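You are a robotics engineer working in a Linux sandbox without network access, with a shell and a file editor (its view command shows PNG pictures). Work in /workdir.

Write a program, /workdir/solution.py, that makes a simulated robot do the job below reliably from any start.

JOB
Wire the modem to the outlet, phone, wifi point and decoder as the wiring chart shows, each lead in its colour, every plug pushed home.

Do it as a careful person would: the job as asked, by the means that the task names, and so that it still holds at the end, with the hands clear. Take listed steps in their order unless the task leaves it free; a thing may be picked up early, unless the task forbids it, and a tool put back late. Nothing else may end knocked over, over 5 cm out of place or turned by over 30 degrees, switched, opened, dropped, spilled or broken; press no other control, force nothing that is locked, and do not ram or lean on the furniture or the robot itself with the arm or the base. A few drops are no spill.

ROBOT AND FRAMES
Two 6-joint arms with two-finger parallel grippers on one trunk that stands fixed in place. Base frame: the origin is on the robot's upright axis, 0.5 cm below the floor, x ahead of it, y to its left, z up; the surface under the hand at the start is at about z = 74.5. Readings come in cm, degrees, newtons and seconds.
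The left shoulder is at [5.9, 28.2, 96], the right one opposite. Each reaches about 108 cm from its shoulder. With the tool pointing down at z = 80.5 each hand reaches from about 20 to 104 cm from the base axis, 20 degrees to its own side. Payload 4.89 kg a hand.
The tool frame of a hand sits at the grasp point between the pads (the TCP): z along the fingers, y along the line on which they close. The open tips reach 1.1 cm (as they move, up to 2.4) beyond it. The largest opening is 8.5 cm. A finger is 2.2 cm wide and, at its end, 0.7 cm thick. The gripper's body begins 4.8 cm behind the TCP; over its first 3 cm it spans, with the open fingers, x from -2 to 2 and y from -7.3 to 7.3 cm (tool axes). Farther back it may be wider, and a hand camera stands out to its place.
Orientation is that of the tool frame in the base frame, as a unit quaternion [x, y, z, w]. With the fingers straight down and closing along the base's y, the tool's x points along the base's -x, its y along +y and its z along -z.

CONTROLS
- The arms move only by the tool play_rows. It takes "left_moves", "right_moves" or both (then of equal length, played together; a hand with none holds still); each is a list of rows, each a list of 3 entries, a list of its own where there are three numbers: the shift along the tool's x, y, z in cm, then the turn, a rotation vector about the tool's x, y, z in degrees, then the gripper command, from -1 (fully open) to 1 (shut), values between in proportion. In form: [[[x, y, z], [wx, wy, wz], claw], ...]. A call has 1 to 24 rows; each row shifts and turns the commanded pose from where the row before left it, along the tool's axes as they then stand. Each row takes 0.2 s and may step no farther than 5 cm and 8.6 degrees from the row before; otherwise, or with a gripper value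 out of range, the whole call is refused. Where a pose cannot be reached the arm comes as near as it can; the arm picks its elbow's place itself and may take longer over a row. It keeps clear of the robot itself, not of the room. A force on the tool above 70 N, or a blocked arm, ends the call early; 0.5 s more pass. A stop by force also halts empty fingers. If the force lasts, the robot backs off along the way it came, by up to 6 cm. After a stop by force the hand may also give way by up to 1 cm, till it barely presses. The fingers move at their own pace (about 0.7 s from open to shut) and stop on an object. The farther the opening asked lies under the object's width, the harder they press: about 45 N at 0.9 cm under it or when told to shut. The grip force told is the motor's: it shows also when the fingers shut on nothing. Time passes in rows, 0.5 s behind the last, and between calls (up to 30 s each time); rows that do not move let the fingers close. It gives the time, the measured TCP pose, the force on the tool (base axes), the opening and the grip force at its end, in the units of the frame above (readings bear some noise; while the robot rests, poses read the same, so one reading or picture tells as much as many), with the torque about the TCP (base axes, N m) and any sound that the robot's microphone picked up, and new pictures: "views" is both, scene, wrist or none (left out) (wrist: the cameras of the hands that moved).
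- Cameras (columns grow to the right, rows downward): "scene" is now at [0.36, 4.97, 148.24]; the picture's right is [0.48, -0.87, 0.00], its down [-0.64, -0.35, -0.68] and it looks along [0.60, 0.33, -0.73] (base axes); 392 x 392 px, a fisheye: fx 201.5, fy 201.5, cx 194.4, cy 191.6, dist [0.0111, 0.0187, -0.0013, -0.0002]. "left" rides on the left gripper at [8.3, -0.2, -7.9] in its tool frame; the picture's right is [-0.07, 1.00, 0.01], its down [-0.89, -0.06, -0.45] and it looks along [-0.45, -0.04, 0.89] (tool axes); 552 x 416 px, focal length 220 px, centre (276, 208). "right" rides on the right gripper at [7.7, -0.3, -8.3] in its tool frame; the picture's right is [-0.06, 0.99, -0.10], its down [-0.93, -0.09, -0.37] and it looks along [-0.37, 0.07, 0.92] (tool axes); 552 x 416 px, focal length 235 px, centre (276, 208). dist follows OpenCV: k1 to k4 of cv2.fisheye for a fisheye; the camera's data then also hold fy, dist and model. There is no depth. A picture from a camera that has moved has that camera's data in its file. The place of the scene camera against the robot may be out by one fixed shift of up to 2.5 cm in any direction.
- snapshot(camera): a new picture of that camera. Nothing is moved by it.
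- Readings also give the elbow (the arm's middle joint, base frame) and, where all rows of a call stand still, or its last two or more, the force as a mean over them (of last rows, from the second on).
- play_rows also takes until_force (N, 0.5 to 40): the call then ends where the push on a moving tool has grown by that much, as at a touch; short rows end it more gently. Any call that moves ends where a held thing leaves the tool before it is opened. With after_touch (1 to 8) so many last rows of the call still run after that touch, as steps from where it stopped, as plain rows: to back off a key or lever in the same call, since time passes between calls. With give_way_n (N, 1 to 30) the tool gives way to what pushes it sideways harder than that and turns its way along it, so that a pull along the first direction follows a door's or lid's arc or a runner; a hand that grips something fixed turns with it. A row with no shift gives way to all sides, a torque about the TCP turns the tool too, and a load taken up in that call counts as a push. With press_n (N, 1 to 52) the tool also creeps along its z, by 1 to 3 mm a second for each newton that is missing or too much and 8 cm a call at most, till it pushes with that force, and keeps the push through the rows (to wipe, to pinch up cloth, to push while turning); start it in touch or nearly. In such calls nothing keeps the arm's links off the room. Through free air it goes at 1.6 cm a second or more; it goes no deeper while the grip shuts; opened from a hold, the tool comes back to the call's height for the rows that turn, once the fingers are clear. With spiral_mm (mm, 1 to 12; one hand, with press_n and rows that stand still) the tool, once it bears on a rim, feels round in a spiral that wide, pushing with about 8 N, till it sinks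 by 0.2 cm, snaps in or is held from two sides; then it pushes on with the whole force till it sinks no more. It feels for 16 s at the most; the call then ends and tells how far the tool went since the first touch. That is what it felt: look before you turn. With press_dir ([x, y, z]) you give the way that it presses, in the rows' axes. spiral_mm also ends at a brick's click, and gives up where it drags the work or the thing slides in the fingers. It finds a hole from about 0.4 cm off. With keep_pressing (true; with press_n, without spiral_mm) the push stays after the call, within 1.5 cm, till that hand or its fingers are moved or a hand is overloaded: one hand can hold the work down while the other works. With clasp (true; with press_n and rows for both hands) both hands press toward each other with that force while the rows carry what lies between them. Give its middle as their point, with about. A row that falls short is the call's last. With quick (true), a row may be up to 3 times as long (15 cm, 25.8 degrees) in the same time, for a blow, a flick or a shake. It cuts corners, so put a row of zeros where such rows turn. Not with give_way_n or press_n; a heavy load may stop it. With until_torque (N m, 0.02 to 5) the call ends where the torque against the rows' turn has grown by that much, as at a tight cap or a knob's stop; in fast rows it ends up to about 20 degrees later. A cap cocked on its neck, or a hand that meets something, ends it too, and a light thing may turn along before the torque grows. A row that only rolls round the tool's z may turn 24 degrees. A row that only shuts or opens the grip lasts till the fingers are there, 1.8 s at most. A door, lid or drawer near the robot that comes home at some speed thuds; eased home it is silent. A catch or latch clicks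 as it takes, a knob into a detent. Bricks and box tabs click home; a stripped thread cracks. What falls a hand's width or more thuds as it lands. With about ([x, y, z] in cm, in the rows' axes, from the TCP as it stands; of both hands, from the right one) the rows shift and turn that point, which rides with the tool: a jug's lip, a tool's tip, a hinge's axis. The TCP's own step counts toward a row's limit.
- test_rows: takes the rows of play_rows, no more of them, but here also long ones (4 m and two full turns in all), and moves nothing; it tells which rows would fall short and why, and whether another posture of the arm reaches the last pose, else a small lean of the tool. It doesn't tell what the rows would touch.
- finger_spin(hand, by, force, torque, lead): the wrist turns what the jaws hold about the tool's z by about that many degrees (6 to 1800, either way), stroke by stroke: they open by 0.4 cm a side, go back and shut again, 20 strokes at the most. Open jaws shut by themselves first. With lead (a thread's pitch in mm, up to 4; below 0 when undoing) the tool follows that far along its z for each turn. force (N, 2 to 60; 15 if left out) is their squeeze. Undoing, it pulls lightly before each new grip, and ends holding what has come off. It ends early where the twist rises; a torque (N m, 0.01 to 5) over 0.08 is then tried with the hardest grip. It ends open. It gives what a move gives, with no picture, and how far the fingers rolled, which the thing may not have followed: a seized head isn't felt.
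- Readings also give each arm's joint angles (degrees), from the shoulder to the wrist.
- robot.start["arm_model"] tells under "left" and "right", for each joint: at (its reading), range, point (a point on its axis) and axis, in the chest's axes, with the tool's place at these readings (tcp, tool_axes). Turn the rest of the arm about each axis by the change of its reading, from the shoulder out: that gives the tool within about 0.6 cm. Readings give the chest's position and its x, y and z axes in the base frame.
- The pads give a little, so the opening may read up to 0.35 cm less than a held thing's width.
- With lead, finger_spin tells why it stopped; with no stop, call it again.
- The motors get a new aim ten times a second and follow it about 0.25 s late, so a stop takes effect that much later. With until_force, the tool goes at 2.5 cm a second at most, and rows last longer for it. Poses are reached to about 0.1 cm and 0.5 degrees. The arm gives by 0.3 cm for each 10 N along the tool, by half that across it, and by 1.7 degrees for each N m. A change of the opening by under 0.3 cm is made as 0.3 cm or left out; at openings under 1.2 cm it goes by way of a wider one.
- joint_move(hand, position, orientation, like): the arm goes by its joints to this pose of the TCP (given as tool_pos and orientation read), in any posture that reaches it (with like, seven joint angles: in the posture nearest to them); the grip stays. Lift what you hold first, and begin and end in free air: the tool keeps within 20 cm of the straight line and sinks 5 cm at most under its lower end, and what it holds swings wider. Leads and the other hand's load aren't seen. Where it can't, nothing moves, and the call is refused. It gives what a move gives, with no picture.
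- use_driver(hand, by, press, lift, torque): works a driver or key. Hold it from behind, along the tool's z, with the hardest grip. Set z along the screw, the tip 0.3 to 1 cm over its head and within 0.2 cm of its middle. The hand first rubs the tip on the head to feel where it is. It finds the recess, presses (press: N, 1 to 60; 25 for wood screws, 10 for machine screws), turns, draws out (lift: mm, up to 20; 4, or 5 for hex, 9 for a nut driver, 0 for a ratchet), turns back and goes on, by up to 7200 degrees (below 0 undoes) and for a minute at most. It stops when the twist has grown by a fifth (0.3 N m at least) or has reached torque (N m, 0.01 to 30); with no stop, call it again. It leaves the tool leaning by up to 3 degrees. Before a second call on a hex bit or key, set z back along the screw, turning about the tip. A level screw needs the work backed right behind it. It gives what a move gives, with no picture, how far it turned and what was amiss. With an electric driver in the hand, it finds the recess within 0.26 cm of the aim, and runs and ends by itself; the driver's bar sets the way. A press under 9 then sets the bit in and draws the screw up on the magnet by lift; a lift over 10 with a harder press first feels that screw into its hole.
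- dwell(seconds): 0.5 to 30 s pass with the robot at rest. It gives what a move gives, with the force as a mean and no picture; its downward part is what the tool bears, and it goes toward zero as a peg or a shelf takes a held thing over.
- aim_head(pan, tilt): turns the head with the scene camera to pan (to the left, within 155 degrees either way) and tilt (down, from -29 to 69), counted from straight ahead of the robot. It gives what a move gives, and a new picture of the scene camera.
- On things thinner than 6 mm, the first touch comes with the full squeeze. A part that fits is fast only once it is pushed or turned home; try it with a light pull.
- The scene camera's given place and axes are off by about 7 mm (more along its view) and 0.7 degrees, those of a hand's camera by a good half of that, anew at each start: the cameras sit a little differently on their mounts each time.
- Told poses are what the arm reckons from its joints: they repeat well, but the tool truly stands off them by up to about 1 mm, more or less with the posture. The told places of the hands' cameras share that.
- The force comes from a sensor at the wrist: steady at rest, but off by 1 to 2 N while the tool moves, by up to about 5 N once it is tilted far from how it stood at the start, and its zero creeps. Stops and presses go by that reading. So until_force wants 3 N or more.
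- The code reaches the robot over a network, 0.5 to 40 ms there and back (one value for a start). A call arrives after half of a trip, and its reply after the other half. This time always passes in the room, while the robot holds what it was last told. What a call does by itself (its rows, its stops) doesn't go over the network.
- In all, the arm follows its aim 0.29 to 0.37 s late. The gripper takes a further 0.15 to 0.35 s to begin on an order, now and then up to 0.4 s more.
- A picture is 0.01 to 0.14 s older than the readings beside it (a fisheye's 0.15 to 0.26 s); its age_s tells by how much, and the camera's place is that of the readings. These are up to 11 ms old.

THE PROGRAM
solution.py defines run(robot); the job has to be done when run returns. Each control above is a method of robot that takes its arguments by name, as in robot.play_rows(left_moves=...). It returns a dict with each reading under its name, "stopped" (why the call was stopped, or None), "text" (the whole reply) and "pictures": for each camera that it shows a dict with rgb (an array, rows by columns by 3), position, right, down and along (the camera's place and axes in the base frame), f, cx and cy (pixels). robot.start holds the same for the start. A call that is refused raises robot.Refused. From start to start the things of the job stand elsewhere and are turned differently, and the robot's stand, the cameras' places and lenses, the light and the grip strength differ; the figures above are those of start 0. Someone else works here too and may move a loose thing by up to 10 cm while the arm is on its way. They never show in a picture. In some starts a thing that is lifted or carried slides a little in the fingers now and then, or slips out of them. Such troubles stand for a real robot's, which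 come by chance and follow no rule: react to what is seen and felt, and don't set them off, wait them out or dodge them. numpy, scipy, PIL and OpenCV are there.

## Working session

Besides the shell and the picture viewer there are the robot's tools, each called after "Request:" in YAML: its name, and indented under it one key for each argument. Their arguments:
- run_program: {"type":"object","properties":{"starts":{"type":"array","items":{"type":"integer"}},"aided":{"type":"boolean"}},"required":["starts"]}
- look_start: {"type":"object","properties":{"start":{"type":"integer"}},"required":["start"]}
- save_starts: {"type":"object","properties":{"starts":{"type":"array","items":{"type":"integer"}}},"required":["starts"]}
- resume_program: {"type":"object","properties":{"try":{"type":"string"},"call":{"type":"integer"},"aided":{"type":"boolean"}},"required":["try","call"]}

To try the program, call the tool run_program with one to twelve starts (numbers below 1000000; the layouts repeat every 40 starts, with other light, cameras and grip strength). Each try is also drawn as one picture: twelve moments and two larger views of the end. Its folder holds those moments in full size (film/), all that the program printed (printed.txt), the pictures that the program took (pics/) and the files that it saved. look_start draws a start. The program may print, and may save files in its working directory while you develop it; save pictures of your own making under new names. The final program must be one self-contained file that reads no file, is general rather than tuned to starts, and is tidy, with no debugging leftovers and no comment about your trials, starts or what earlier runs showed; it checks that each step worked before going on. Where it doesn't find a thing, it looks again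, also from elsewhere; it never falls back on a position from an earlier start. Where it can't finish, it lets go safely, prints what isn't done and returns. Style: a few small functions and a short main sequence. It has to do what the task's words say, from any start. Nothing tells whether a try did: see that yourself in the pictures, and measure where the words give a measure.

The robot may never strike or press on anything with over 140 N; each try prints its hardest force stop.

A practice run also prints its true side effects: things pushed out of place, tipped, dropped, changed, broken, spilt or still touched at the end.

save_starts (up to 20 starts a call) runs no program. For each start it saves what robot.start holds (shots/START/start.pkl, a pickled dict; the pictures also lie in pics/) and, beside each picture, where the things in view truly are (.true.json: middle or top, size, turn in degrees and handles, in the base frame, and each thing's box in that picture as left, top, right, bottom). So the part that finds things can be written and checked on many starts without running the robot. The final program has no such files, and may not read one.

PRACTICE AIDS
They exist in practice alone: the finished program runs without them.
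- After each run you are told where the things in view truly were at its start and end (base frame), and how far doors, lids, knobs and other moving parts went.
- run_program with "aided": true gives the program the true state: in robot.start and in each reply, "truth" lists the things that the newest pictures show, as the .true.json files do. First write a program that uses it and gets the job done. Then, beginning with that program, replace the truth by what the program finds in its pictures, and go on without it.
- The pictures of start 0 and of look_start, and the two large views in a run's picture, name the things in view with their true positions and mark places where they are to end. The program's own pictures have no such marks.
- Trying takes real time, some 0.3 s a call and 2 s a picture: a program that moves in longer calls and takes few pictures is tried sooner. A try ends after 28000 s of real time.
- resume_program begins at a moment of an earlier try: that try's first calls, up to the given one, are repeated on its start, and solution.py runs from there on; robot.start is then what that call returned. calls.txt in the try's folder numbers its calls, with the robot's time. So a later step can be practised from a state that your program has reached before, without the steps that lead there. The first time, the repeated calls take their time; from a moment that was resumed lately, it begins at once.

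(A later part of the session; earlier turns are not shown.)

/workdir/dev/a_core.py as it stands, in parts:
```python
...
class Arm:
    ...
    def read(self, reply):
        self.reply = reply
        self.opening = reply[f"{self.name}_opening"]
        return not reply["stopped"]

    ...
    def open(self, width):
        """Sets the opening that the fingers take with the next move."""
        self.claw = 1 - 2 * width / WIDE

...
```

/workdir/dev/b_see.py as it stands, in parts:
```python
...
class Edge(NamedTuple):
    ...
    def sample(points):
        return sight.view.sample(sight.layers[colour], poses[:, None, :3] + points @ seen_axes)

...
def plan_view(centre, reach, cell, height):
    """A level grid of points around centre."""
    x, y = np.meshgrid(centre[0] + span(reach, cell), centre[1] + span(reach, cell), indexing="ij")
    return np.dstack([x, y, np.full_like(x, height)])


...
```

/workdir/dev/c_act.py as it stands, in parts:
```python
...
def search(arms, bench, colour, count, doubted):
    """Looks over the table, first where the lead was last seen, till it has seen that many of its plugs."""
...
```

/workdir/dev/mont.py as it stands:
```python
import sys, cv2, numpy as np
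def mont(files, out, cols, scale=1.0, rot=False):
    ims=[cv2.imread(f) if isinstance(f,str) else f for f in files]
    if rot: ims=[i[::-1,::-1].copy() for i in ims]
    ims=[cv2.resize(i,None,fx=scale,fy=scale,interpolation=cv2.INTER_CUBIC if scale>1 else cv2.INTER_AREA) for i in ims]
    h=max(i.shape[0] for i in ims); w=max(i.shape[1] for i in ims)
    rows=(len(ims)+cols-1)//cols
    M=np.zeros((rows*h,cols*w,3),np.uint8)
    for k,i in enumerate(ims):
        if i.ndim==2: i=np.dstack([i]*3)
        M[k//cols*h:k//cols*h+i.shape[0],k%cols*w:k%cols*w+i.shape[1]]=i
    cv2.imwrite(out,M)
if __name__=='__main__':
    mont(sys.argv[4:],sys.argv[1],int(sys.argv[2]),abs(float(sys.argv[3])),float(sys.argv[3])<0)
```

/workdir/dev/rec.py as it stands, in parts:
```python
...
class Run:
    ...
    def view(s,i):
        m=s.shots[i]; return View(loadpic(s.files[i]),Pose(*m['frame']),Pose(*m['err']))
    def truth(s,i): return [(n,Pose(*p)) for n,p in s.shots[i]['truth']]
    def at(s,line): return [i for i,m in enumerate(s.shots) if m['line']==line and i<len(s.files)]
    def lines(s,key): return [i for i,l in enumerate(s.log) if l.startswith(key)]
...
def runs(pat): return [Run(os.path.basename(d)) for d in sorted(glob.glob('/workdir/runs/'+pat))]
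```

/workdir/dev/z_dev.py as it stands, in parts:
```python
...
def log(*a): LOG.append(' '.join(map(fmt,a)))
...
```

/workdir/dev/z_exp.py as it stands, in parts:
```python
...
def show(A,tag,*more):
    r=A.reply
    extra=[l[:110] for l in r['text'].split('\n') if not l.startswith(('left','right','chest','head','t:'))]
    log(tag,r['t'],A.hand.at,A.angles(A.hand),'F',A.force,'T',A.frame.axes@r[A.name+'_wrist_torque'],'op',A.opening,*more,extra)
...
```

```bash
cd /workdir && cat > dev/show.py <<'E'
"""compact log: python3 dev/show.py run [from to]"""
import sys,re
L=open(f'/workdir/runs/{sys.argv[1]}/log.txt').read().split('\n'); out=[]; n=0
r1=lambda t:re.sub(r'-?\d+\.\d\d+',lambda m:f'{float(m[0]):.1f}',t).replace('-0,','0,').replace(',0,-0','').replace(',0,0','')
for i,l in enumerate(L):
    w=l.split()
    if not w: continue
    if w[0]=='survey': n+=1
    elif w[0]=='TRY': out.append(f'{len(out)} s{n} '+' '.join(w[1:-2])+' '+w[-2][0]); n=0
    elif not out: continue
    elif w[0]=='close':
        P=re.findall(r'\w+:([\d.-]+)@(\S+?)(\(.*?\))',l); p=P[w[-1]=='True']; out[-1]+=f' {p[0]}@{r1(p[1])}{r1(p[2]) if p[2]!="(ok)" else ""}'
    elif w[0]=='grasp': out[-1]+=f' {"body" if w[-2]=="True" else "cord"} {w[1]}/{w[2]}'
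    elif w[0]=='picture': out[-1]+=f' #{w[1]}'
    elif w[0]=='gripped': out[-1]+=' '+re.search(r'op\S+',l)[0]
    elif w[0]=='in':
        a,b=[[float(x) for x in re.split('[,/]',t)] for t in (w[2],w[3] if w[3]!='None' else '9,9,9/9,9,9')]
        if max(abs(x-y) for x,y in zip(a[:3],b[:3]))>.2 or max(abs(x-y) for x,y in zip(a[3:],b[3:]))>4: out[-1]+=f' HELD {r1(w[2])} true {r1(w[3])}'
    elif w[0] in('pushed','spiral','push'):
        out[-1]+=f' {w[0][0] if w[0]!="push" else w[1]}:'+re.search(r'\[ *(\S+)',l)[1]+(' SNAP' if 'snap' in l else '')
    elif w[0]=='shift': out[-1]+=' shift '+r1(w[2])
    elif w[0]=='socket':
        m=re.search(r':([\d.-]+)@([^,]+)',l)
        if float(m[1])<.6 or float(m[2])<-1.5: out[-1]+=f' sock {w[1]} {m[1]}@{m[2]}'+('F' if 'FALSE' in l else '')
    else: out[-1]+=' !'+r1(l.strip())[:110]
a,b=(int(sys.argv[2]),int(sys.argv[3])) if len(sys.argv)>2 else (0,99)
print('\n'.join(out[a:b]))
E
python3 dev/show.py 011_start5; grep -i -n "stop" runs/011_start5/calls.txt | grep -v -i "touch" | cut -c1-200 | head
```

```text
0 s1 DSL r 0.94@-2.5,-2.7,0.7/29(true -2.6,-2.7,0.8/31,0,6) body 0.06/0.06 #0 op1.45 HELD 0.6,0.0,-2.2/0,0,-15 true 0.5,-0.0,-2.0/0,0,-9 p:0.24 s:0.76 28:1.08 40:1.5 SNAP sock DSL 0.57@-1.08
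1 s1 outlet r 1.14@-8.9,6.5,0.7/65 body 0.06/0.06 #1 op1.45 shift -18.1,34.9,2.7/109,0,15
2 s2 outlet l 1.12@-16.6,31.3,0.7/93 body 0.06/0.06 #2 op1.45 p:0.48 28:1.17 SNAP
3 s2 phone r 1.15@-26.6,7.9,0.7/-80 cord 0.43/0.43 #3 op0.35 shift -22.1,11.9,2.6/-55,0,5
4 s1 phone r 1.20@-20.1,8.9,0.7/-60 body 0.06/0.06 #4 op1.45 p:0.9 28:1.41 SNAP
5 s1 PHONE r 1.18@-29.7,6.3,0.7/-90 body 0.06/0.06 #5 op1.45 p:0.75 28:1.31 SNAP
6 s2 wifi point r 0.81@-11.5,7.9,0.7/73 cord 0.48/0.48 #6 op0.45 shift -13.7,-12.4,2.6/-64,0,5
7 s3 wifi point r 1.16@-7.2,-15.5,0.7/-26 body 0.06/0.06 #7 op1.45 p:0.77 28:1.27 SNAP
8 s1 LAN 1 r 1.27@-13.2,-10.6,0.7/66 body 0.06/0.06 #8 op1.45 p:0.66 28:1.13 40:1.34 SNAP
9 s2 LAN 2 r 1.13@-15.3,3.7,0.7/-123 cord 0.54/0.54 #9 op0.35 shift -15.2,22.2,2.6/-127,0,5
10 s1 decoder r 1.16@-18.6,11.6,0.7/-109 cord 0.59/0.71 #10 op0.4 shift -25.9,34.6,2.6/-97,0,5 !carry stopped -20.2,29.3,7.6/-98,1,5 F[ 7  1 -1] op0.4  stopped in row 3 (right hand): the force on the tool c
11 s1 LAN 2 r 1.25@-19.8,11.3,0.9/-98,0,-1(true -19.8,11.2,0.6/-100) body 0.10/0.46 #11 !blocked -19.6,12.5,3.6/-98,0,15 F[1 0 2] op2.1  stopped in row 7 (right hand): the force on the tool changed b
12 s1 LAN 2 r 1.36@-19.8,11.4,0.7/-99 cord 0.65/0.65 #12 op0.4 shift -29.9,41.0,2.6/-103,0,5
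13 s4 decoder r 0.74@-19.6,18.0,0.7/-73 body 0.11/0.11 #13 op1.45 !carry stopped -15.9,3.1,10.0/-43,0,15 F[ 1  5 -1] op1.4  stopped in row 5 (right hand): the force on the tool  sock decoder 0.05@-0.67F
14 s1 decoder r 1.25@-14.0,2.5,0.7/-54 body 0.14/0.41 #14 !blocked -15.0,3.9,3.8/-54,0,30 F[0 0 3] op2.1  stopped in row 7 (right hand): the force on the tool changed by
15 s1 decoder r 1.25@-14.1,2.6,0.7/-54 cord 0.55/0.56 #15 op0.0
16 s1 decoder r 1.19@-14.1,2.6,0.7/-55 cord 0.56/0.57 #16 op0.28 shift -33.3,21.4,2.6/-75,0,5 !carry stopped -20.9,14.9,4.8/-75,0,5 F[0 0 0] op0.0  stopped in row 2 (right hand): the held thing left the to
17 s1 decoder r 1.17@-14.1,2.5,0.7/-55 cord 0.64/0.64 #17 op0.35 shift -35.0,27.3,2.6/-79,0,5
18 s3 LAN 2 r 0.73@-30.3,23.0,0.7/132(FALSE) body 0.06/0.06 #18 op0.4 shift -22.8,25.9,2.7/98,0,15
19 s2 LAN 2 r 0.94@-17.9,12.8,0.7/-54(true -18.0,12.8,0.8/128,0,-4) cord 0.56/0.58 #19 op0.45 shift -34.6,33.8,2.6/-78,0,5
20 s2 LAN 2 r 1.26@-30.4,20.2,0.9/-55,1,-3(true -30.4,20.1,0.8/126,0,-6) cord 0.46/0.46 #20 op0.4 shift -31.7,17.4,2.6/-88,0,5
21 s1 LAN 2 r 1.22@-29.8,12.1,0.7/-64(true -29.9,12.0,0.7/117,0,-4) cord 0.46/0.46 #21 op0.45 shift -28.9,9.9,2.6/-87,0,5
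22 s1 LAN 2 r 1.22@-27.0,4.6,0.7/-64(true -27.1,4.6,0.7/117,0,-3) cord 0.46/0.46 #22 op0.45 shift -29.4,2.5,2.6/-98,0,5
23 s1 decoder r 1.23@-28.6,-2.9,0.7/-75(true -28.7,-3.0,0.7/106,0,-3) cord 0.46/0.46 #23 op0.45 shift -26.9,-5.0,2.6/-89,0,5
24 s1 LAN 2 r 1.21@-25.2,-10.2,0.7/-66(true -25.3,-10.3,0.7/115,0,-3) cord 0.46/0.46 #24 op0.45 shift -22.7,-2.3,2.6/-50,0,5
25 s2 LAN 2 r 1.24@-18.1,-5.3,0.7/-27(true -18.1,-5.4,0.7/154,0,-4) cord 0.46/0.46 #25 op0.45 shift -18.0,1.0,2.6/-19,0,5
26 s1 LAN 2 r 1.21@-12.4,0.7,0.7/4(true -12.5,0.6,0.7/-175,0,-4) cord 0.46/0.46 #26 op0.45 shift -17.1,8.9,2.6/22,0,5
27 s1 decoder r 1.22@-12.1,10.3,1.0/16,-12,2(true -12.1,10.3,0.6/-164,0,-1) cord 0.48/0.55 #27 op0.45 shift -16.6,0.7,2.6/-35,0,5
28 s1 LAN 2 r 1.33@-11.7,0.5,0.9/-26,-3,-8(true -11.6,0.5,0.8/153,0,-12) cord 0.43/0.45 #28 op0.33 shift -18.7,-2.9,2.6/-61,0,5 sock outlet 0.57@-1.37
29 s1 LAN 2 r 1.32@-12.7,-1.5,0.7/-24(true -12.7,-1.5,0.6/157) body 0.06/0.06 #29 op1.45 HELD 0.6,-0.0,-2.3/0,0,-15 true 0.5,-0.1,-2.3/180,0,15 p:0.82 28:1.36 SNAP
30 s1 decoder r 1.29@-6.3,-14.2,0.8/-45,-1,-10(true -6.4,-14.3,0.8/134,0,-11) body 0.06/0.06 #30 op1.45 HELD 0.6,0.0,-2.3/0,0,-25 true 0.6,-0.1,-2.2/180,0,25 p:0.9 28:1.39 SNAP sock outlet 0.57@-1.41
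```

View /workdir/runs/011_start5/grasps.jpg

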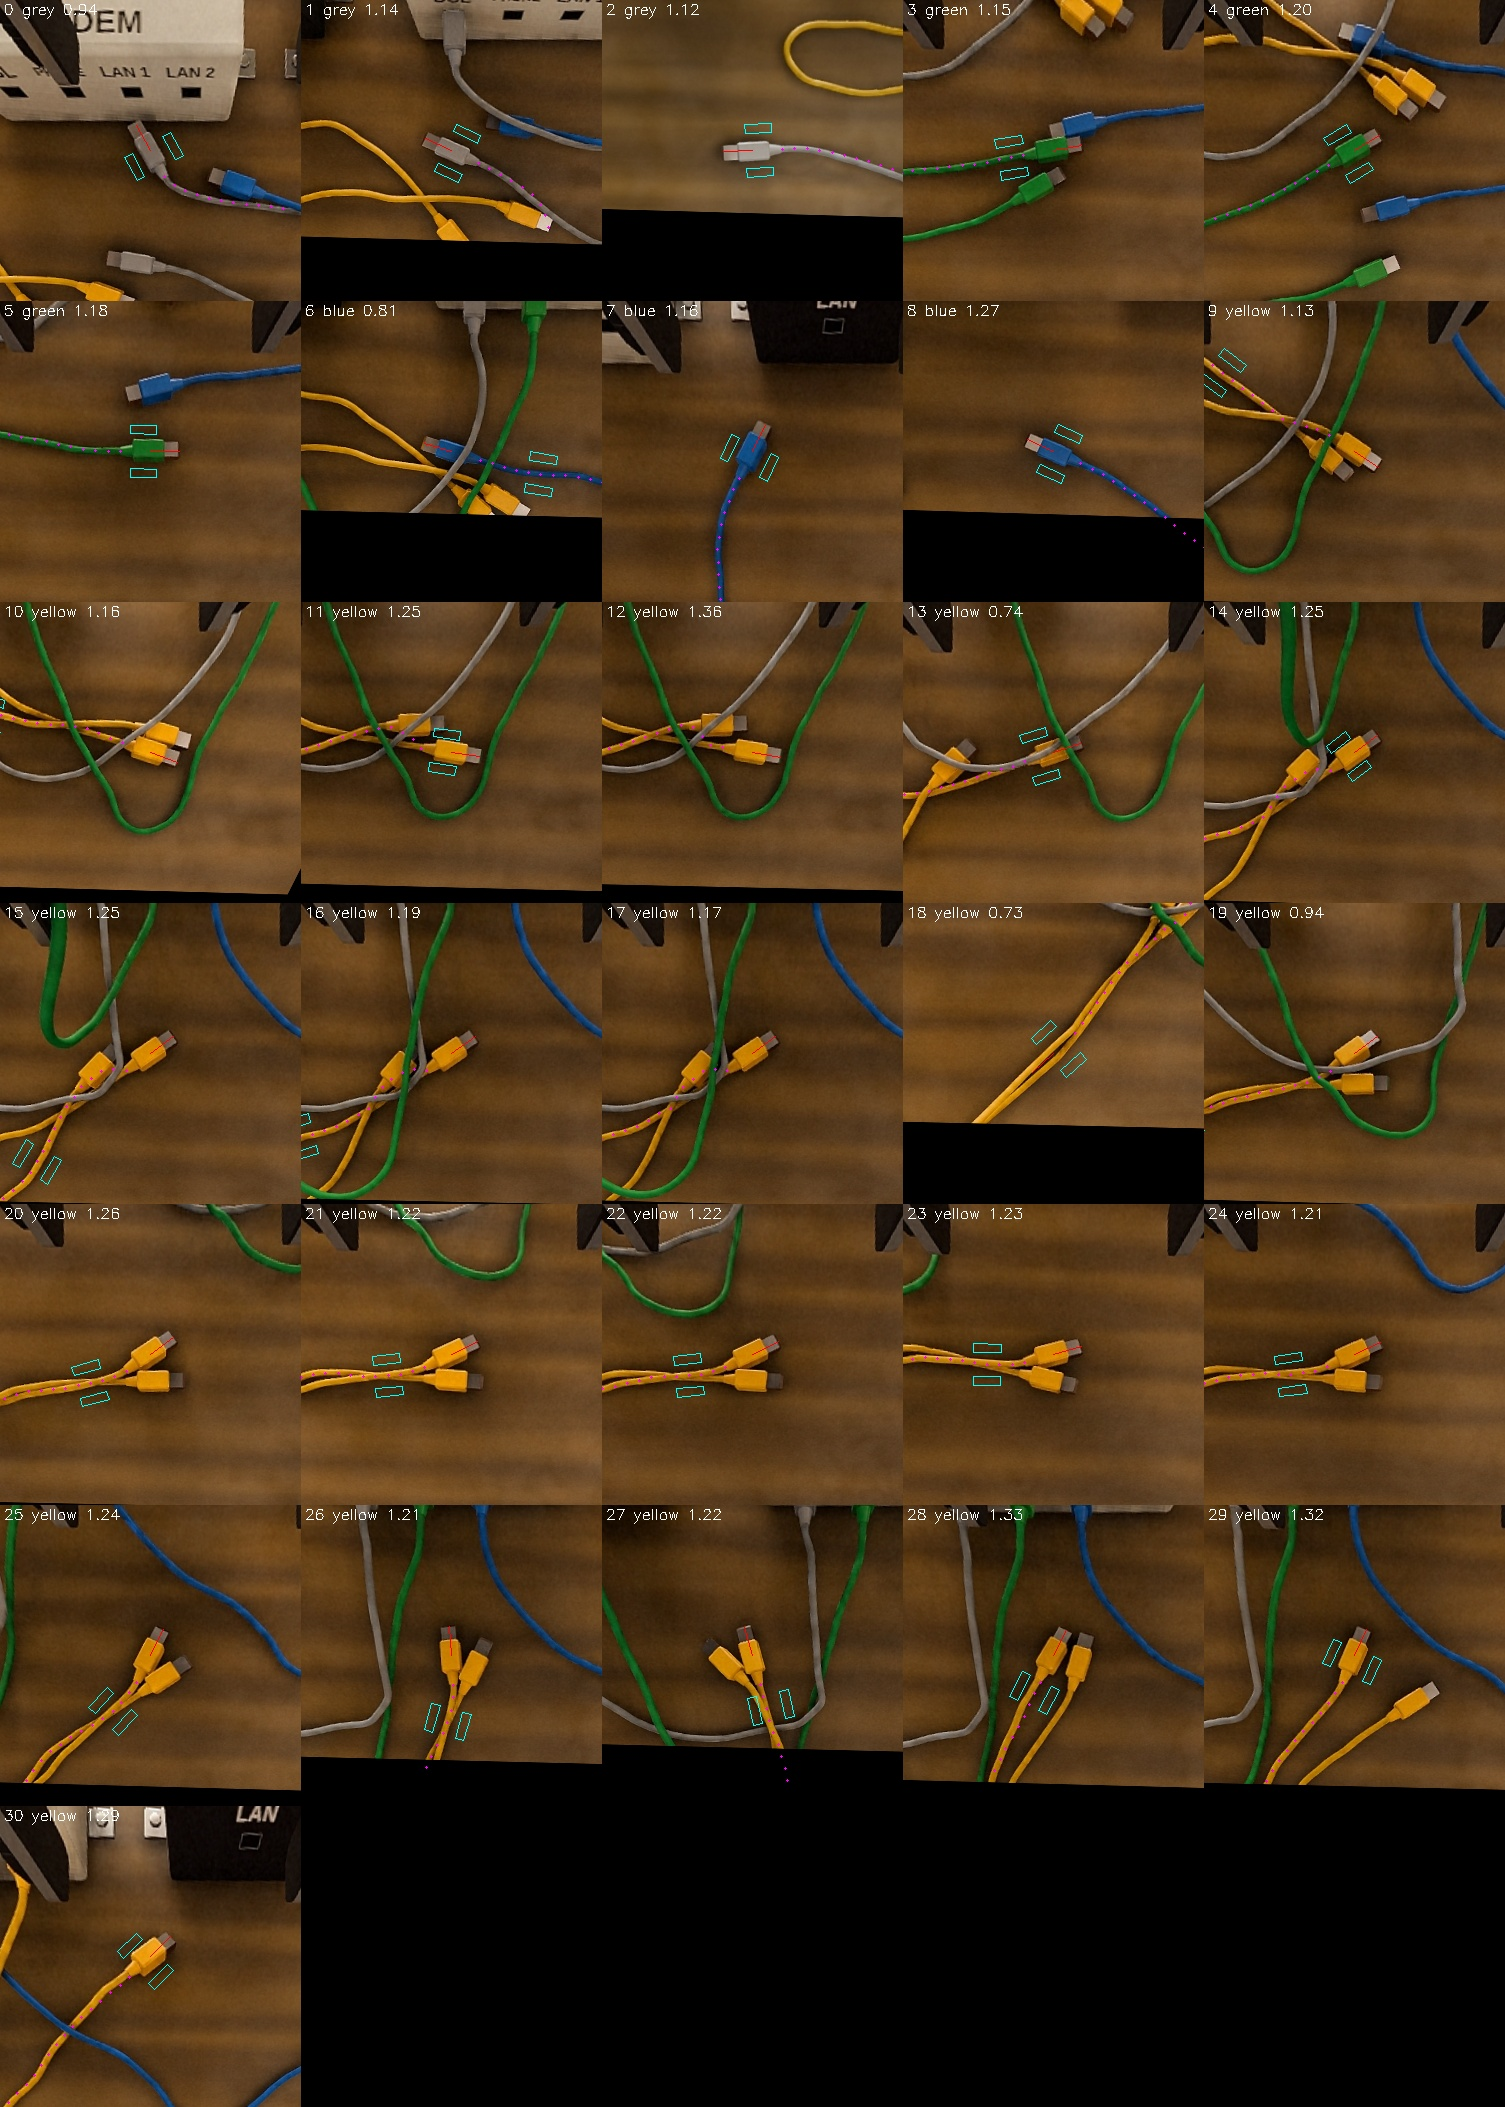

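```bash
cd /workdir && ls -l --time-style=full-iso runs/011_*/log.txt runs/011_*/pics/001* | cut -c30-; sed -n '300,304p' runs/011_start5/calls.txt | cut -c1-250; grep -n "stopped" runs/011_start5/log.txt | cut -c1-200; for s in 1 2 3; do echo; python3 dev/show.py 011_start$s; done
```

```text
38 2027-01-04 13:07:25.574754135 +0000 runs/011_start1/log.txt
95 1970-01-01 00:00:00.000000000 +0000 runs/011_start1/pics/001_left.json
13 1970-01-01 00:00:00.000000000 +0000 runs/011_start1/pics/001_left.png
41 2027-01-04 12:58:30.575676324 +0000 runs/011_start2/log.txt
97 1970-01-01 00:00:00.000000000 +0000 runs/011_start2/pics/001_left.json
96 1970-01-01 00:00:00.000000000 +0000 runs/011_start2/pics/001_left.png
60 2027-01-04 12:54:57.519954245 +0000 runs/011_start3/log.txt
98 1970-01-01 00:00:00.000000000 +0000 runs/011_start3/pics/001_left.json
21 1970-01-01 00:00:00.000000000 +0000 runs/011_start3/pics/001_left.png
80 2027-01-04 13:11:03.115929913 +0000 runs/011_start5/log.txt
96 1970-01-01 00:00:00.000000000 +0000 runs/011_start5/pics/001_left.json
80 1970-01-01 00:00:00.000000000 +0000 runs/011_start5/pics/001_left.png
300 603.2 s play_rows
301 603.2 s snapshot
302 608.0 s play_rows
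303 612.3 s play_rows
304 614.2 s play_rows
17:  spiral [ 0.76 -0.08 -0.32] -2.72,5.95,5.11/2,1,15 F[-1  0  0] op1.45  stopped in row 3 (right hand): it sank and bears again, or is held from two sides; the com
113:  carry stopped -20.21,29.29,7.59/-98,1,5 F[ 7  1 -1] op0.4  stopped in row 3 (right hand): the force on the tool changed by as much as was asked; the 
119:  blocked -19.57,12.48,3.62/-98,0,15 F[1 0 2] op2.12  stopped in row 7 (right hand): the force on the tool changed by as much as was asked; the 
136:  carry stopped -15.91,3.15,10.03/-43,0,15 F[ 1  5 -1] op1.45  stopped in row 5 (right hand): the force on the tool changed by as much as was asked; the 
143:  blocked -14.96,3.90,3.75/-54,0,30 F[0 0 3] op2.08  stopped in row 7 (right hand): the force on the tool changed by as much as was asked; the 
157:  carry stopped -20.95,14.87,4.78/-75,0,5 F[0 0 0] op0.0  stopped in row 2 (right hand): the held thing left the tool; the commanded pose is now the

0 s1 DSL r 0.85@-3.4,-16.8,0.7/62 body 0.14/0.14 #0 op1.43 p:0.63 28:1.07 40:1.35 SNAP sock DSL 0.58@-1.04
1 s1 outlet l 0.58@-2.2,2.0,0.7/26(true -2.4,1.9,0.8/-10)
2 s4 outlet l 0.34@-20.7,-3.6,0.9/-172,13,39(FALSE)
3 s4 outlet l 0.60@-2.2,2.0,0.7/27(true -2.4,1.9,0.8/-10) body 0.10/0.10 #1 op1.33 shift -22.5,33.5,2.7/118,0,15
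4 s2 outlet l 1.09@-21.1,32.4,1.1/111,-3,-5(true -21.1,32.5,0.9/-70,0,-8) body 0.06/0.06 #2 op1.43 HELD 0.6,0.0,-2.3/0,0,-20 true 0.5,-0.0,-2.5/-179,0,17 p:0.07 s:0.73 28:1.22 SNAP sock outlet 0.31@-2.07 op1.43 p:1.37 28:1.44 40:1.84 52:2.3 sock outlet 0.35@-1.20
5 s1 phone l 0.97@-12.0,0.1,0.7/-82 body 0.06/0.06 #3 op1.43 p:0.77 28:1.29 SNAP
6 s1 PHONE l 0.92@-16.4,6.7,0.7/-67 body 0.06/0.06 #4 op1.43 p:0.81 28:1.33 SNAP
7 s1 wifi point r 1.15@-22.3,1.4,0.7/106 body 0.06/0.06 #5 op1.43 p:0.83 28:1.32 SNAP
8 s1 LAN 1 r 1.16@-23.1,-14.3,0.7/81 body 0.06/0.06 #6 op1.43 p:0.83 28:1.26 SNAP
9 s1 LAN 2 l 0.80@-3.6,18.9,0.7/-60 cord 0.47/0.47 #7 op0.44 shift -12.0,3.6,2.6/-93,0,5
10 s1 LAN 2 l 1.05@-8.3,7.7,4.0/58,-4,-8(true -8.3,7.7,3.8/10,0,-9) body 0.06/1.35 #8 op1.35 shift -11.4,-15.4,6.1/-69,0,15
11 s1 LAN 2 l 1.17@-10.9,-7.8,1.1/-34,-7,-9(true -10.9,-7.9,1.0/-88,0,-11) cord 0.43/0.44 #9 op0.31 shift -13.0,-12.0,2.6/-62,0,5
12 s1 LAN 2 l 1.06@-5.6,-4.3,1.8/-21,-12,-30(true -5.7,-4.2,1.8/-78,0,-29) cord 0.46/0.54 #10 op0.39 shift -16.6,-7.0,2.6/-163,0,5
13 s1 LAN 2 l 1.20@-12.6,-5.1,1.5/-56,-5,15(true -12.6,-5.0,1.4/32,0,15) body 0.11/0.24 #11 op1.33 shift -18.7,-7.3,3.2/-82,0,15
14 s1 LAN 2 l 1.21@-18.4,-4.6,1.1/-69,-3,10(true -18.4,-4.6,1.0/-13,0,9) body 0.10/0.19 #12 op1.33 shift -27.2,-4.9,3.0/-106,0,15
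15 s1 LAN 2 l 1.14@-22.3,-3.4,0.7/-111 body 0.10/0.12 #13 op1.33 HELD 0.6,-0.0,-2.2/0,0,-15 true 0.6,-0.0,-2.0/117,14,8 p:0.12 s:0.09 sock LAN 0.05@-1.84F
16 s1 decoder r 1.16@-30.1,0.6,1.2/175,-31,8(true -30.1,0.6,1.2/9,0,8) body 0.13/0.13 #14 op1.33 HELD 0.6,-0.0,-2.1/0,0,-4 true 0.5,0.0,-2.4/6,0,-4 p:0.15 s:0.11 sock decoder 0.07@1.02F
17 s1 decoder r 1.20@-9.6,-13.2,1.1/14,-9,3(true -9.5,-13.2,0.8/15,0,-2) body 0.06/0.06 #15 op1.43 HELD 0.6,-0.0,-2.2/0,0,-13 true 0.5,-0.0,-2.5/0,0,-17 p:0.04 s:0.64 28:1.15 SNAP
18 s1 LAN 2 l 1.19@-13.8,-7.5,1.2/-83,-27,-3 body 0.10/0.48 #16 op1.43 HELD 0.6,0.0,-2.2/0,0,-20 true 0.6,-0.0,-2.5/0,0,-21 p:0.04 s:0.62 28:1.13 SNAP sock DSL 0.50@-1.05 sock outlet 0.27@-2.10 op1.43 p:1.4 28:1.46 40:1.87 52:2.35 sock outlet 0.29@-1.26

0 s1 DSL r 0.95@-5.6,-9.3,0.7/97 body 0.06/0.06 #0 op1.48 p:0.64 28:1.14 40:1.39 SNAP sock DSL 0.70@-1.70 op1.52 p:1.79 28:1.81 40:1.85 52:2.13
1 s1 outlet l 1.00@-20.1,0.7,0.7/72 cord 0.46/0.46 #1 op0.41 shift -16.5,30.8,2.6/113,0,5
2 s3 outlet l 0.99@-16.3,35.7,1.0/74,23,-6 body 0.11/0.30 #2 op1.48 p:0.65 28:1.07 40:1.34 SNAP sock outlet 0.45@-1.30
3 s1 phone l 1.01@-15.0,16.2,0.7/-85 body 0.10/0.52 #3 op1.48 p:0.7 28:1.26 SNAP
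4 s3 PHONE l 0.64@-18.5,16.5,0.7/-66
5 s12 PHONE l 0.63@-18.5,16.5,0.7/-66 body 0.06/0.40 #4 op1.48 HELD 0.6,0.0,-2.3/0,0,-15 true 0.9,-0.0,-2.3/0,0,-11 p:0.68 28:1.15 SNAP
6 s2 wifi point r 1.22@-25.9,2.3,1.1/55,5,3(true -25.8,2.3,0.9/55) cord 0.44/0.44 #5 op0.37 shift -24.2,-4.9,2.6/24,0,5
7 s1 wifi point r 1.27@-20.1,-2.7,1.1/26,0,2 body 0.06/0.06 #6 op1.48 p:-0.12 s:0.56 28:1.11 SNAP
8 s1 LAN 1 r 1.17@-21.8,-14.2,0.7/99 body 0.06/0.06 #7 op1.48 HELD 0.6,0.0,-2.3/0,0,-15 true 0.4,0.1,-2.0/0,0,-15 p:0.91 28:1.43 SNAP
9 s1 LAN 2 l 1.13@-7.0,5.6,0.7/-57 body 0.10/0.15 #8 !blocked -7.5,6.5,4.2/-57,0,16 F[-1 -1  3] op2.1  stopped in row 6 (left hand): the force on the tool changed b
10 s1 LAN 2 l 0.84@-7.2,5.5,0.7/-59 cord 0.49/0.49 #9 op0.44 shift -11.7,5.5,2.6/-108,0,5
11 s1 LAN 2 r 1.30@-9.9,-2.4,1.2/-58,3,3(true -9.9,-2.4,1.0/-58) body 0.06/0.06 #10 op1.52 HELD 0.6,0.0,-2.2/0,0,-12 true 0.6,0.1,-2.6/0,0,-15 p:0.04 s:0.25 sock LAN 0.05@-1.51F
12 s3 LAN 2 r 1.34@-13.1,-7.2,1.2/-45,12,2(true -13.1,-7.1,1.0/-45) body 0.06/0.06 #11 op1.48 HELD 0.6,-0.0,-2.1/0,0,-13 true 0.5,0.1,-2.5/1,0,-15 p:-0.03 s:0.57 28:1.21 SNAP
13 s1 decoder r 1.34@-28.6,-6.2,1.1/-120,1,1 body 0.06/0.06 #12 op1.48 p:0.1 s:0.76 28:1.25 SNAP sock outlet 0.38@-2.14 op1.52 p:1.42 28:1.47 40:1.63 52:2.03 sock outlet 0.39@-1.27

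0 s1 DSL r 1.15@-8.2,-0.1,0.7/113 body 0.06/0.06 #0 op1.4 p:0.58 28:1.25 SNAP sock DSL 0.56@-1.07
1 s1 outlet l 1.14@-13.6,9.7,0.7/85 cord 0.48/0.55 #1 op0.0
2 s1 outlet l 1.15@-13.5,11.3,0.7/87 body 0.06/0.51 #2 op1.43 p:0.43 28:0.99 SNAP
3 s4 PHONE l 0.95@-15.7,16.7,0.7/-62 cord 0.56/0.57 #3 op0.37 shift -37.3,33.9,2.6/-46,0,5
4 s2 PHONE l 1.10@-23.8,22.4,0.7/-30 body 0.10/0.29 #4 op1.4 !carry stopped -25.3,23.2,9.7/-29,0,30 F[ 0  1 -1] op0.0  stopped in row 4 (left hand): the held thing left the sock PHONE 0.05@-2.01F
5 s1 phone l 1.21@-23.6,25.4,0.7/-32 body 0.15/0.33 #5 op1.4 HELD 1.1,-0.0,-2.5/0,0,-15 true 1.0,-0.1,-2.3/0,0,-2 p:0.14 s:0.85 28:1.36 40:1.69 SNAP
6 s1 PHONE l 1.23@-28.8,12.6,0.7/-110 body 0.15/0.41 #6 op1.4 p:0.78 28:1.24 SNAP
7 s1 wifi point r 0.89@-13.9,5.4,0.7/25 cord 0.47/0.47 #7 op0.4 shift -19.0,-1.8,2.6/-10,0,5
8 s1 wifi point r 1.13@-12.4,-2.8,0.7/-11 body 0.06/0.06 #8 op1.4 p:0.68 28:1.37 SNAP
9 s3 LAN 1 r 1.14@-25.5,-4.7,0.7/92 body 0.06/0.06 #9 op1.4 p:0.6 28:1.14 SNAP
10 s1 LAN 2 l 0.98@-10.8,4.3,0.7/-71 cord 0.47/0.47 #10 op0.37 shift -15.8,0.6,2.6/-94,0,5
11 s2 LAN 2 l 0.99@-15.9,-2.9,0.7/-86 body 0.06/0.06 #11 op1.4 p:0.82 28:1.2 SNAP
12 s4 decoder r 1.30@-25.1,-7.9,0.7/-105 body 0.06/0.06 #12 op1.4 p:0.61 28:1.15 SNAP
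```

```bash
cd /workdir/dev && cat > plan.py <<'E'
"""plan views of the first survey before given tries: plan.py run out tries..."""
from rec import *
r=Run(sys.argv[1]); T=r.lines('TRY'); S=r.lines('  survey'); ims=[]
for k in map(int,sys.argv[3:]):
    ls=[l for l in S if (T[k-1] if k else 0)<l<T[k]][:3]
    g=plan_view([-18,0],45,.18,.5)[::-1,::-1][120:380]; acc=np.zeros((*g.shape[:2],3),np.uint8); best=np.full(g.shape[:2],1e9)
    for l in ls:
        v=r.view(r.at(l)[-1]); im=v.sample(v.rgb,g); d=np.linalg.norm(g-v.camera.at,axis=-1)+1000*(im.max(-1)<25)
        acc[d<best]=im[d<best]; best=np.minimum(best,d)
    acc=cv2.convertScaleAbs(acc[...,::-1].copy(),alpha=1.3); cv2.putText(acc,str(k),(3,250),0,.6,(255,255,255),2); ims.append(acc)
mont(ims,'/workdir/v/'+sys.argv[2],3)
E
python3 plan.py 011_start1 p1.png 0 1 4 5 9 10 11 12 13 14 15 16; grep calibrate ../runs/011_*/log.txt | cut -c9-
```

```text
011_start1/log.txt:calibrate left 28 0.05 0.31 [-0.46 -0.17  0.42  0.86  0.23  0.21 -0.56  0.26  0.05  0.12  0.02]
011_start1/log.txt:calibrate right 28 0.07 0.39 [-0.49 -0.15  0.49  1.01 -0.21 -0.24 -0.06  0.05 -0.07 -0.06  0.01]
011_start2/log.txt:calibrate left 28 0.05 0.34 [ 0.24 -0.14  0.17 -0.2   0.3  -0.06 -0.78 -0.19 -0.03 -0.13  0.39]
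011_start2/log.txt:calibrate right 28 0.08 0.44 [ 0.19 -0.09  0.22 -0.29  0.1  -0.08 -0.6  -0.6  -0.08 -0.04  0.42]
011_start3/log.txt:calibrate left 28 0.05 0.27 [-0.07 -0.13 -0.15 -1.    0.26  0.45  0.31  0.27  0.14  0.17 -0.2 ]
011_start3/log.txt:calibrate right 28 0.05 0.23 [-0.03 -0.15 -0.17 -0.98 -0.16 -0.08  0.2  -0.22  0.2  -0.11 -0.2 ]
011_start5/log.txt:calibrate left 28 0.10 0.33 [ 0.02  0.18  0.52  0.97 -0.34  0.02  0.04  0.68 -0.33 -0.18  0.04]
011_start5/log.txt:calibrate right 28 0.06 0.39 [ 0.04  0.2   0.37  0.67 -0.21 -0.37 -0.21 -0.07  0.91  0.21  0.05]
```

View /workdir/v/p1.png

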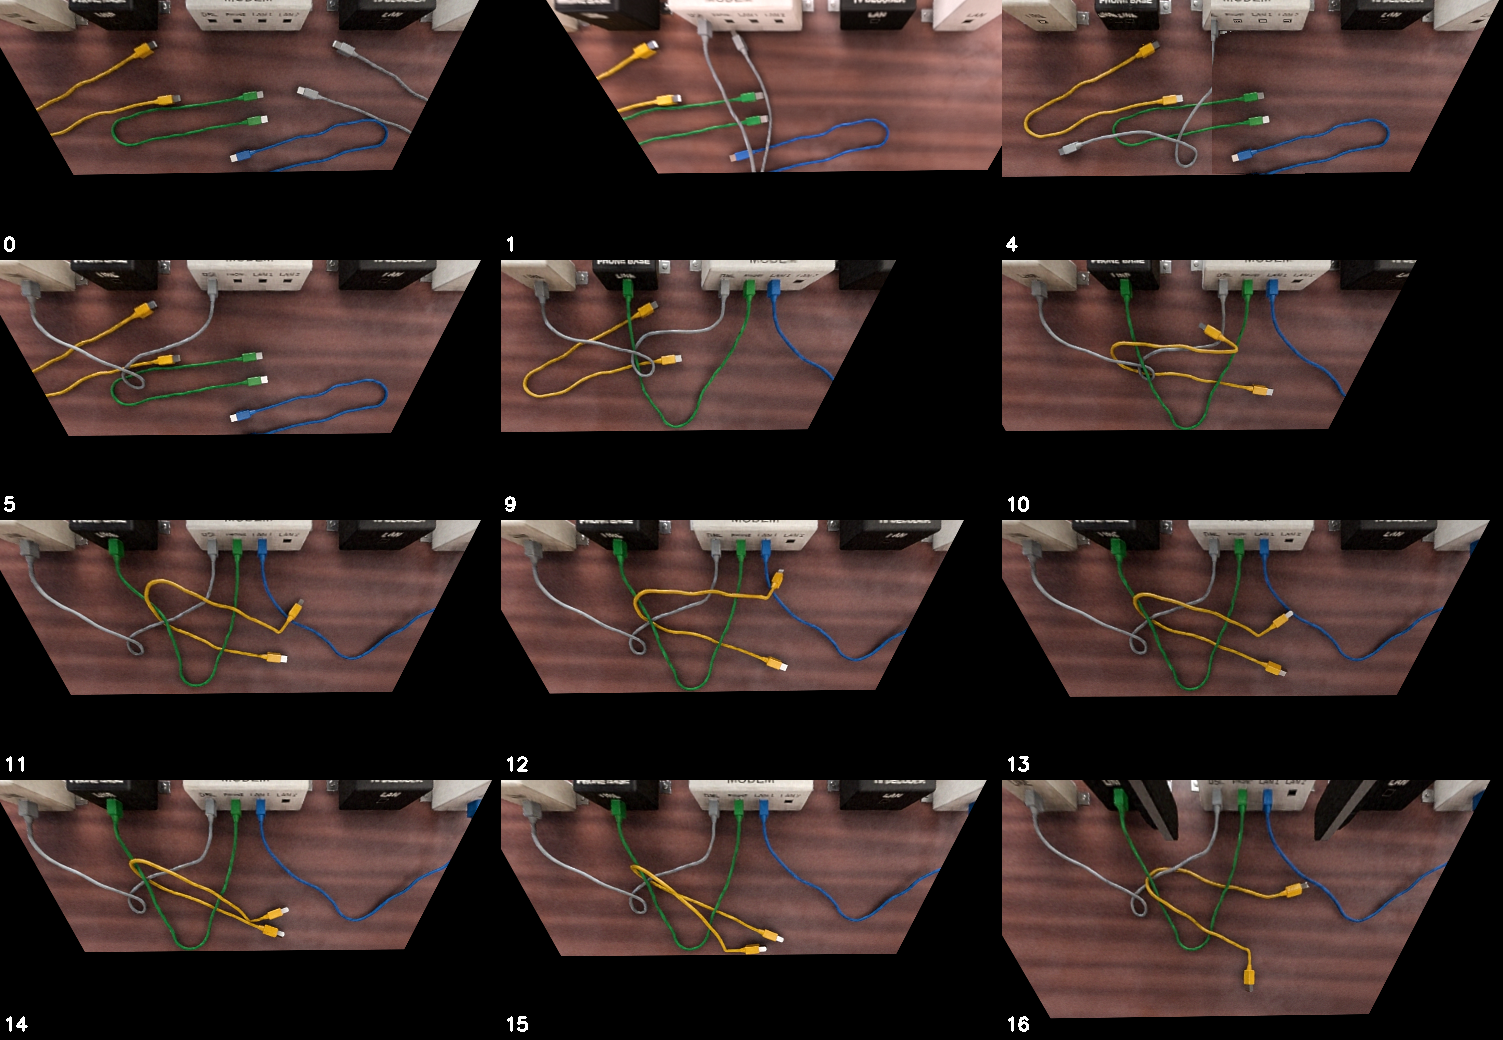

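```bash
cd /workdir/dev && cat > t17.py <<'E'
from rec import *
for r in runs(sys.argv[1]):
    E={}
    for l in r.lines('  socket'):
        s=re.match(r'  socket (.*) \w+:',r.log[l])[1]
        for i,a in zip(r.at(l),(-5,5)):
            v=r.view(i); e=v.camera.at-r.bench.sockets[s]-[-6,a,21]
            if abs(e).max()>.3: print(r.name,'off',l,s,e,r.shots[i]['arm'],r.shots[i]['t'])
            for n,p in r.truth(i):
                for s2,q in r.bench.sockets.items():
                    d=p.at-q
                    if abs(d[1:]).max()<.6 and d[0]>-3: E.setdefault((r.shots[i]['arm'],s2),d)
    for a in ('left','right'):
        print(r.name,a,round(r.bench.scale,3),*[f'{s[:5]} {E[a,s][0]:.2f},{E[a,s][1]:.2f},{E[a,s][2]:.2f}' for s in ('outlet','phone','DSL','LAN 2','decoder','wifi point') if (a,s) in E],sep=' | ')
    i=r.at(r.lines('  survey')[0])[-1]; print('   loose z',r.shots[i]['arm'],np.round([p.at[2] for n,p in r.truth(i)],2))
E
python3 t17.py '011_*'; cat ../runs/011_start5/pics/100_*.json 2>/dev/null | head -c 600; ls ../runs/011_start5/pics | tail -3
```

```text
011_start1 off 17 DSL [-0.07  0.01  0.47] left None
011_start1 off 17 DSL [-0.13  0.01  0.63] left None
011_start1 off 48 outlet [-0.29 -0.01  0.63] left None
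011_start1 off 48 outlet [-0.21 -0.01  0.65] left None
011_start1 off 54 outlet [-0.22 -0.05  0.66] left None
011_start1 off 54 outlet [-0.21  0.06  0.6 ] left None
011_start1 off 64 phone [-0.21 -0.08  0.64] left None
011_start1 off 64 phone [-0.22  0.04  0.67] left None
011_start1 off 74 PHONE [-0.18 -0.11  0.57] left None
011_start1 off 74 PHONE [-0.26  0.05  0.6 ] left None
011_start1 off 94 LAN 1 [-0.18  0.04  0.45] left None
011_start1 off 94 LAN 1 [-0.21 -0.    0.66] left None
011_start1 off 146 LAN 2 [-0.07  0.05  0.64] left None
011_start1 off 146 LAN 2 [-0.22 -0.04  0.68] left None
011_start1 off 156 decoder [-0.1   0.34 -0.03] right None
011_start1 off 167 decoder [-0.15  0.35 -0.06] right None
011_start1 off 167 decoder [-0.15  0.3  -0.04] right None
011_start1 off 178 LAN 2 [-0.21 -0.02  0.56] left None
011_start1 off 178 LAN 2 [-0.17  0.    0.6 ] left None
011_start1 off 181 LAN 2 [-0.2  -0.12  0.73] left None
011_start1 off 181 LAN 2 [-0.19  0.09  0.62] left None
011_start1 off 182 LAN 1 [-0.21 -0.06  0.58] left None
011_start1 off 182 LAN 1 [-0.09  0.01  0.61] left None
011_start1 off 183 PHONE [-0.2  -0.01  0.63] left None
011_start1 off 183 PHONE [-0.17  0.04  0.66] left None
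011_start1 off 184 DSL [-0.24 -0.12  0.58] left None
011_start1 off 184 DSL [-0.18  0.02  0.63] left None
011_start1 off 185 phone [-0.19  0.01  0.69] left None
011_start1 off 185 phone [-0.21 -0.03  0.61] left None
011_start1 off 186 outlet [-0.21 -0.03  0.58] left None
011_start1 off 186 outlet [-0.15 -0.01  0.64] left None
011_start1 off 192 outlet [-0.17 -0.05  0.6 ] left None
011_start1 off 192 outlet [-0.25  0.02  0.69] left None
011_start1 | left | 1.002 | outle -1.03,-0.08,-0.02 | phone -1.07,-0.03,0.02 | DSL -1.06,-0.03,-0.08 | LAN 2 -1.08,-0.03,0.02 | decod -1.12,0.03,-0.01 | wifi  -1.17,0.03,0.02
011_start1 | right | 1.002 | outle -1.25,-0.04,-0.05 | phone -1.15,-0.01,0.09 | DSL -1.11,-0.01,0.08 | LAN 2 -1.10,-0.02,0.08 | decod -1.09,0.05,0.06 | wifi  -1.10,0.05,0.09
   loose z left [0.66 0.66 0.66 0.66 0.66 0.66 0.66]
011_start2 off 17 DSL [0.07 0.39 0.49] right None
011_start2 off 17 DSL [-0.02  0.35  0.51] right None
011_start2 off 23 DSL [0.01 0.22 0.5 ] right None
011_start2 off 23 DSL [-0.07  0.35  0.43] right None
011_start2 off 43 outlet [-0.37 -0.42  0.72] left None
011_start2 off 43 outlet [-0.31 -0.39  0.63] left None
011_start2 off 53 phone [-0.36 -0.45  0.68] left None
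011_start2 off 53 phone [-0.36 -0.34  0.74] left None
011_start2 off 79 PHONE [-0.38 -0.41  0.64] left None
011_start2 off 79 PHONE [-0.27 -0.39  0.68] left None
011_start2 off 98 wifi point [0.07 0.32 0.51] right None
011_start2 off 98 wifi point [0.13 0.44 0.43] right None
011_start2 off 108 LAN 1 [0.03 0.34 0.52] right None
011_start2 off 108 LAN 1 [0.09 0.34 0.48] right None
011_start2 off 131 LAN 2 [0.11 0.38 0.47] right None
011_start2 off 131 LAN 2 [-0.06  0.32  0.55] right None
011_start2 off 144 LAN 2 [0.1  0.23 0.48] right None
011_start2 off 144 LAN 2 [0.12 0.44 0.41] right None
011_start2 off 155 decoder [0.02 0.31 0.51] right None
011_start2 off 155 decoder [0.11 0.41 0.44] right None
011_start2 off 156 wifi point [-0.07  0.26  0.52] right None
011_start2 off 156 wifi point [0.03 0.32 0.48] right None
011_start2 off 157 decoder [0.1  0.37 0.52] right None
011_start2 off 157 decoder [-0.1   0.36  0.45] right None
011_start2 off 158 LAN 2 [0.05 0.4  0.45] right None
011_start2 off 158 LAN 2 [0.12 0.32 0.61] right None
011_start2 off 159 LAN 1 [0.1  0.27 0.5 ] right None
011_start2 off 159 LAN 1 [-0.01  0.36  0.43] right None
011_start2 off 160 PHONE [0.11 0.28 0.54] right None
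011_start2 off 160 PHONE [-0.01  0.47  0.38] right None
011_start2 off 161 DSL [-0.07  0.31  0.5 ] right None
011_start2 off 161 DSL [0.14 0.35 0.51] right None
011_start2 off 162 phone [-0.33 -0.45  0.62] left None
011_start2 off 162 phone [-0.29 -0.27  0.68] left None
011_start2 off 163 outlet [-0.42 -0.33  0.61] left None
011_start2 off 163 outlet [-0.28 -0.36  0.77] left None
011_start2 off 169 outlet [-0.32 -0.37  0.65] left None
011_start2 off 169 outlet [-0.32 -0.31  0.75] left None
011_start2 | left | 1.041 | outle -1.15,-0.01,0.04 | phone -1.18,-0.05,0.16 | DSL -1.07,-0.01,0.02 | LAN 2 -1.14,-0.04,0.02 | decod -1.03,-0.02,0.13
011_start2 | right | 1.041 | outle -1.14,-0.05,0.19 | phone -1.20,0.01,0.21 | DSL -1.12,0.04,0.07 | LAN 2 -1.20,0.01,0.07 | decod -1.12,0.03,0.18 | wifi  -1.24,0.06,0.05
   loose z right [0.86 0.86 0.86 0.86 0.86 0.86 0.86 0.86]
011_start3 off 32 outlet [-0.32  0.51 -0.19] left None
011_start3 off 32 outlet [-0.26  0.51 -0.19] left None
011_start3 off 51 PHONE [-0.27  0.5  -0.11] left None
011_start3 off 51 PHONE [-0.41  0.5  -0.14] left None
011_start3 off 63 phone [-0.3   0.55 -0.14] left None
011_start3 off 63 phone [-0.25  0.55 -0.11] left None
011_start3 off 73 PHONE [-0.38  0.58 -0.15] left None
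011_start3 off 73 PHONE [-0.26  0.58 -0.17] left None
011_start3 off 90 wifi point [-0.12 -0.1  -0.32] right None
011_start3 off 90 wifi point [-0.13 -0.06 -0.3 ] right None
011_start3 off 120 LAN 2 [-0.29  0.57 -0.17] left None
011_start3 off 120 LAN 2 [-0.29  0.47 -0.18] left None
011_start3 off 133 decoder [-0.22 -0.02 -0.32] right None
011_start3 off 134 wifi point [-0.22  0.02 -0.3 ] right None
011_start3 off 136 LAN 2 [-0.15 -0.08 -0.32] right None
011_start3 off 139 DSL [-0.13  0.02 -0.34] right None
011_start3 off 140 phone [-0.13  0.7  -0.14] left None
011_start3 off 140 phone [-0.27  0.68 -0.12] left None
011_start3 off 141 outlet [-0.31  0.5  -0.17] left None
011_start3 off 141 outlet [-0.2   0.49 -0.16] left None
011_start3 | left | 0.98 | outle -1.18,-0.16,0.05 | phone -1.10,-0.04,-0.08 | DSL -1.08,-0.04,-0.08 | LAN 2 -1.06,-0.09,0.02 | decod -1.14,0.00,0.02 | wifi  -1.14,-0.04,0.02
011_start3 | right | 0.98 | outle -1.16,-0.18,-0.07 | phone -1.06,-0.06,-0.10 | DSL -1.04,-0.06,-0.10 | LAN 2 -1.01,-0.12,-0.10 | decod -1.10,-0.02,-0.00 | wifi  -1.08,-0.07,-0.00
   loose z right [0.57 0.57 0.57 0.57 0.57 0.77 0.57]
011_start5 off 19 DSL [-0.13  0.38  0.03] right None
011_start5 off 19 DSL [-0.21  0.49 -0.03] right None
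011_start5 off 37 outlet [ 0.43  0.01 -0.12] left None
011_start5 off 37 outlet [0.33 0.02 0.03] left None
011_start5 off 55 phone [-0.21  0.38  0.02] right None
011_start5 off 55 phone [-0.06  0.41 -0.08] right None
011_start5 off 65 PHONE [-0.19  0.38  0.08] right None
011_start5 off 65 PHONE [-0.16  0.41 -0.02] right None
011_start5 off 85 wifi point [ 0.18 -0.35  0.01] right None
011_start5 off 96 LAN 1 [-0.14  0.36  0.  ] right None
011_start5 off 96 LAN 1 [-0.19  0.46 -0.03] right None
011_start5 off 136 decoder [-14.47  32.17  -4.62] right None
011_start5 off 136 decoder [-13.02  21.72  -4.7 ] right None
011_start5 off 173 wifi point [ 0.12 -0.36  0.1 ] right None
011_start5 off 173 wifi point [ 0.24 -0.43 -0.  ] right None
011_start5 off 174 LAN 1 [-0.11  0.46 -0.05] right None
011_start5 off 174 LAN 1 [-0.16  0.43  0.  ] right None
011_start5 off 175 PHONE [-0.25  0.34  0.04] right None
011_start5 off 175 PHONE [-0.05  0.45 -0.05] right None
011_start5 off 176 DSL [-0.18  0.32  0.12] right None
011_start5 off 176 DSL [-0.24  0.47 -0.04] right None
011_start5 off 177 phone [-0.19  0.44 -0.08] right None
011_start5 off 177 phone [-0.11  0.44  0.02] right None
011_start5 off 178 outlet [ 0.32 -0.02 -0.15] left None
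011_start5 off 252 wifi point [-0.09 -0.44  0.26] right None
011_start5 off 252 wifi point [ 0.18 -0.41  0.05] right None
011_start5 off 253 LAN 1 [-0.11  0.43  0.05] right None
011_start5 off 253 LAN 1 [-0.12  0.45 -0.05] right None
011_start5 off 254 PHONE [-0.13  0.32  0.1 ] right None
011_start5 off 254 PHONE [-0.21  0.37  0.09] right None
011_start5 off 255 DSL [-0.09  0.41  0.  ] right None
011_start5 off 255 DSL [-0.31  0.44  0.  ] right None
011_start5 off 256 phone [-0.18  0.4   0.09] right None
011_start5 off 256 phone [-0.26  0.45 -0.03] right None
011_start5 off 257 outlet [ 0.43  0.09 -0.17] left None
011_start5 off 257 outlet [ 0.38  0.16 -0.09] left None
011_start5 off 267 LAN 2 [-0.18  0.41  0.04] right None
011_start5 off 267 LAN 2 [-0.09  0.41  0.  ] right None
011_start5 off 277 decoder [-0.23  0.32 -0.01] right None
011_start5 off 277 decoder [-0.15  0.48  0.06] right None
011_start5 off 278 wifi point [ 0.15 -0.39  0.02] right None
011_start5 off 278 wifi point [ 0.19 -0.45  0.12] right None
011_start5 off 279 decoder [-0.2   0.38  0.09] right None
011_start5 off 279 decoder [-0.09  0.39 -0.01] right None
011_start5 off 280 LAN 2 [-0.2   0.4  -0.09] right None
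011_start5 off 280 LAN 2 [-0.23  0.4   0.04] right None
011_start5 off 281 LAN 1 [-0.12  0.41  0.03] right None
011_start5 off 281 LAN 1 [-0.25  0.42 -0.04] right None
011_start5 off 282 PHONE [-0.16  0.36  0.01] right None
011_start5 off 282 PHONE [-0.17  0.51 -0.01] right None
011_start5 off 283 DSL [-0.21  0.31  0.13] right None
011_start5 off 283 DSL [-0.16  0.51 -0.08] right None
011_start5 off 284 phone [-0.22  0.38 -0.05] right None
011_start5 off 284 phone [-0.1   0.46  0.08] right None
011_start5 off 285 outlet [ 0.41  0.05 -0.15] left None
011_start5 off 285 outlet [ 0.31  0.14 -0.03] left None
011_start5 | left | 1.005 | outle -1.08,-0.08,0.08 | phone -1.23,-0.13,0.12 | DSL -1.09,-0.05,0.10 | LAN 2 -1.00,-0.11,0.10
011_start5 | right | 1.005 | outle -0.88,-0.05,-0.07 | phone -1.01,0.02,-0.03 | DSL -1.14,-0.03,-0.15 | LAN 2 -1.03,0.01,-0.05 | decod -1.09,0.02,-0.03 | wifi  -1.16,-0.06,-0.03
   loose z right [0.71 0.81 0.61 0.71 0.71 0.61]
770_left.png
772_left.json
772_left.png
```

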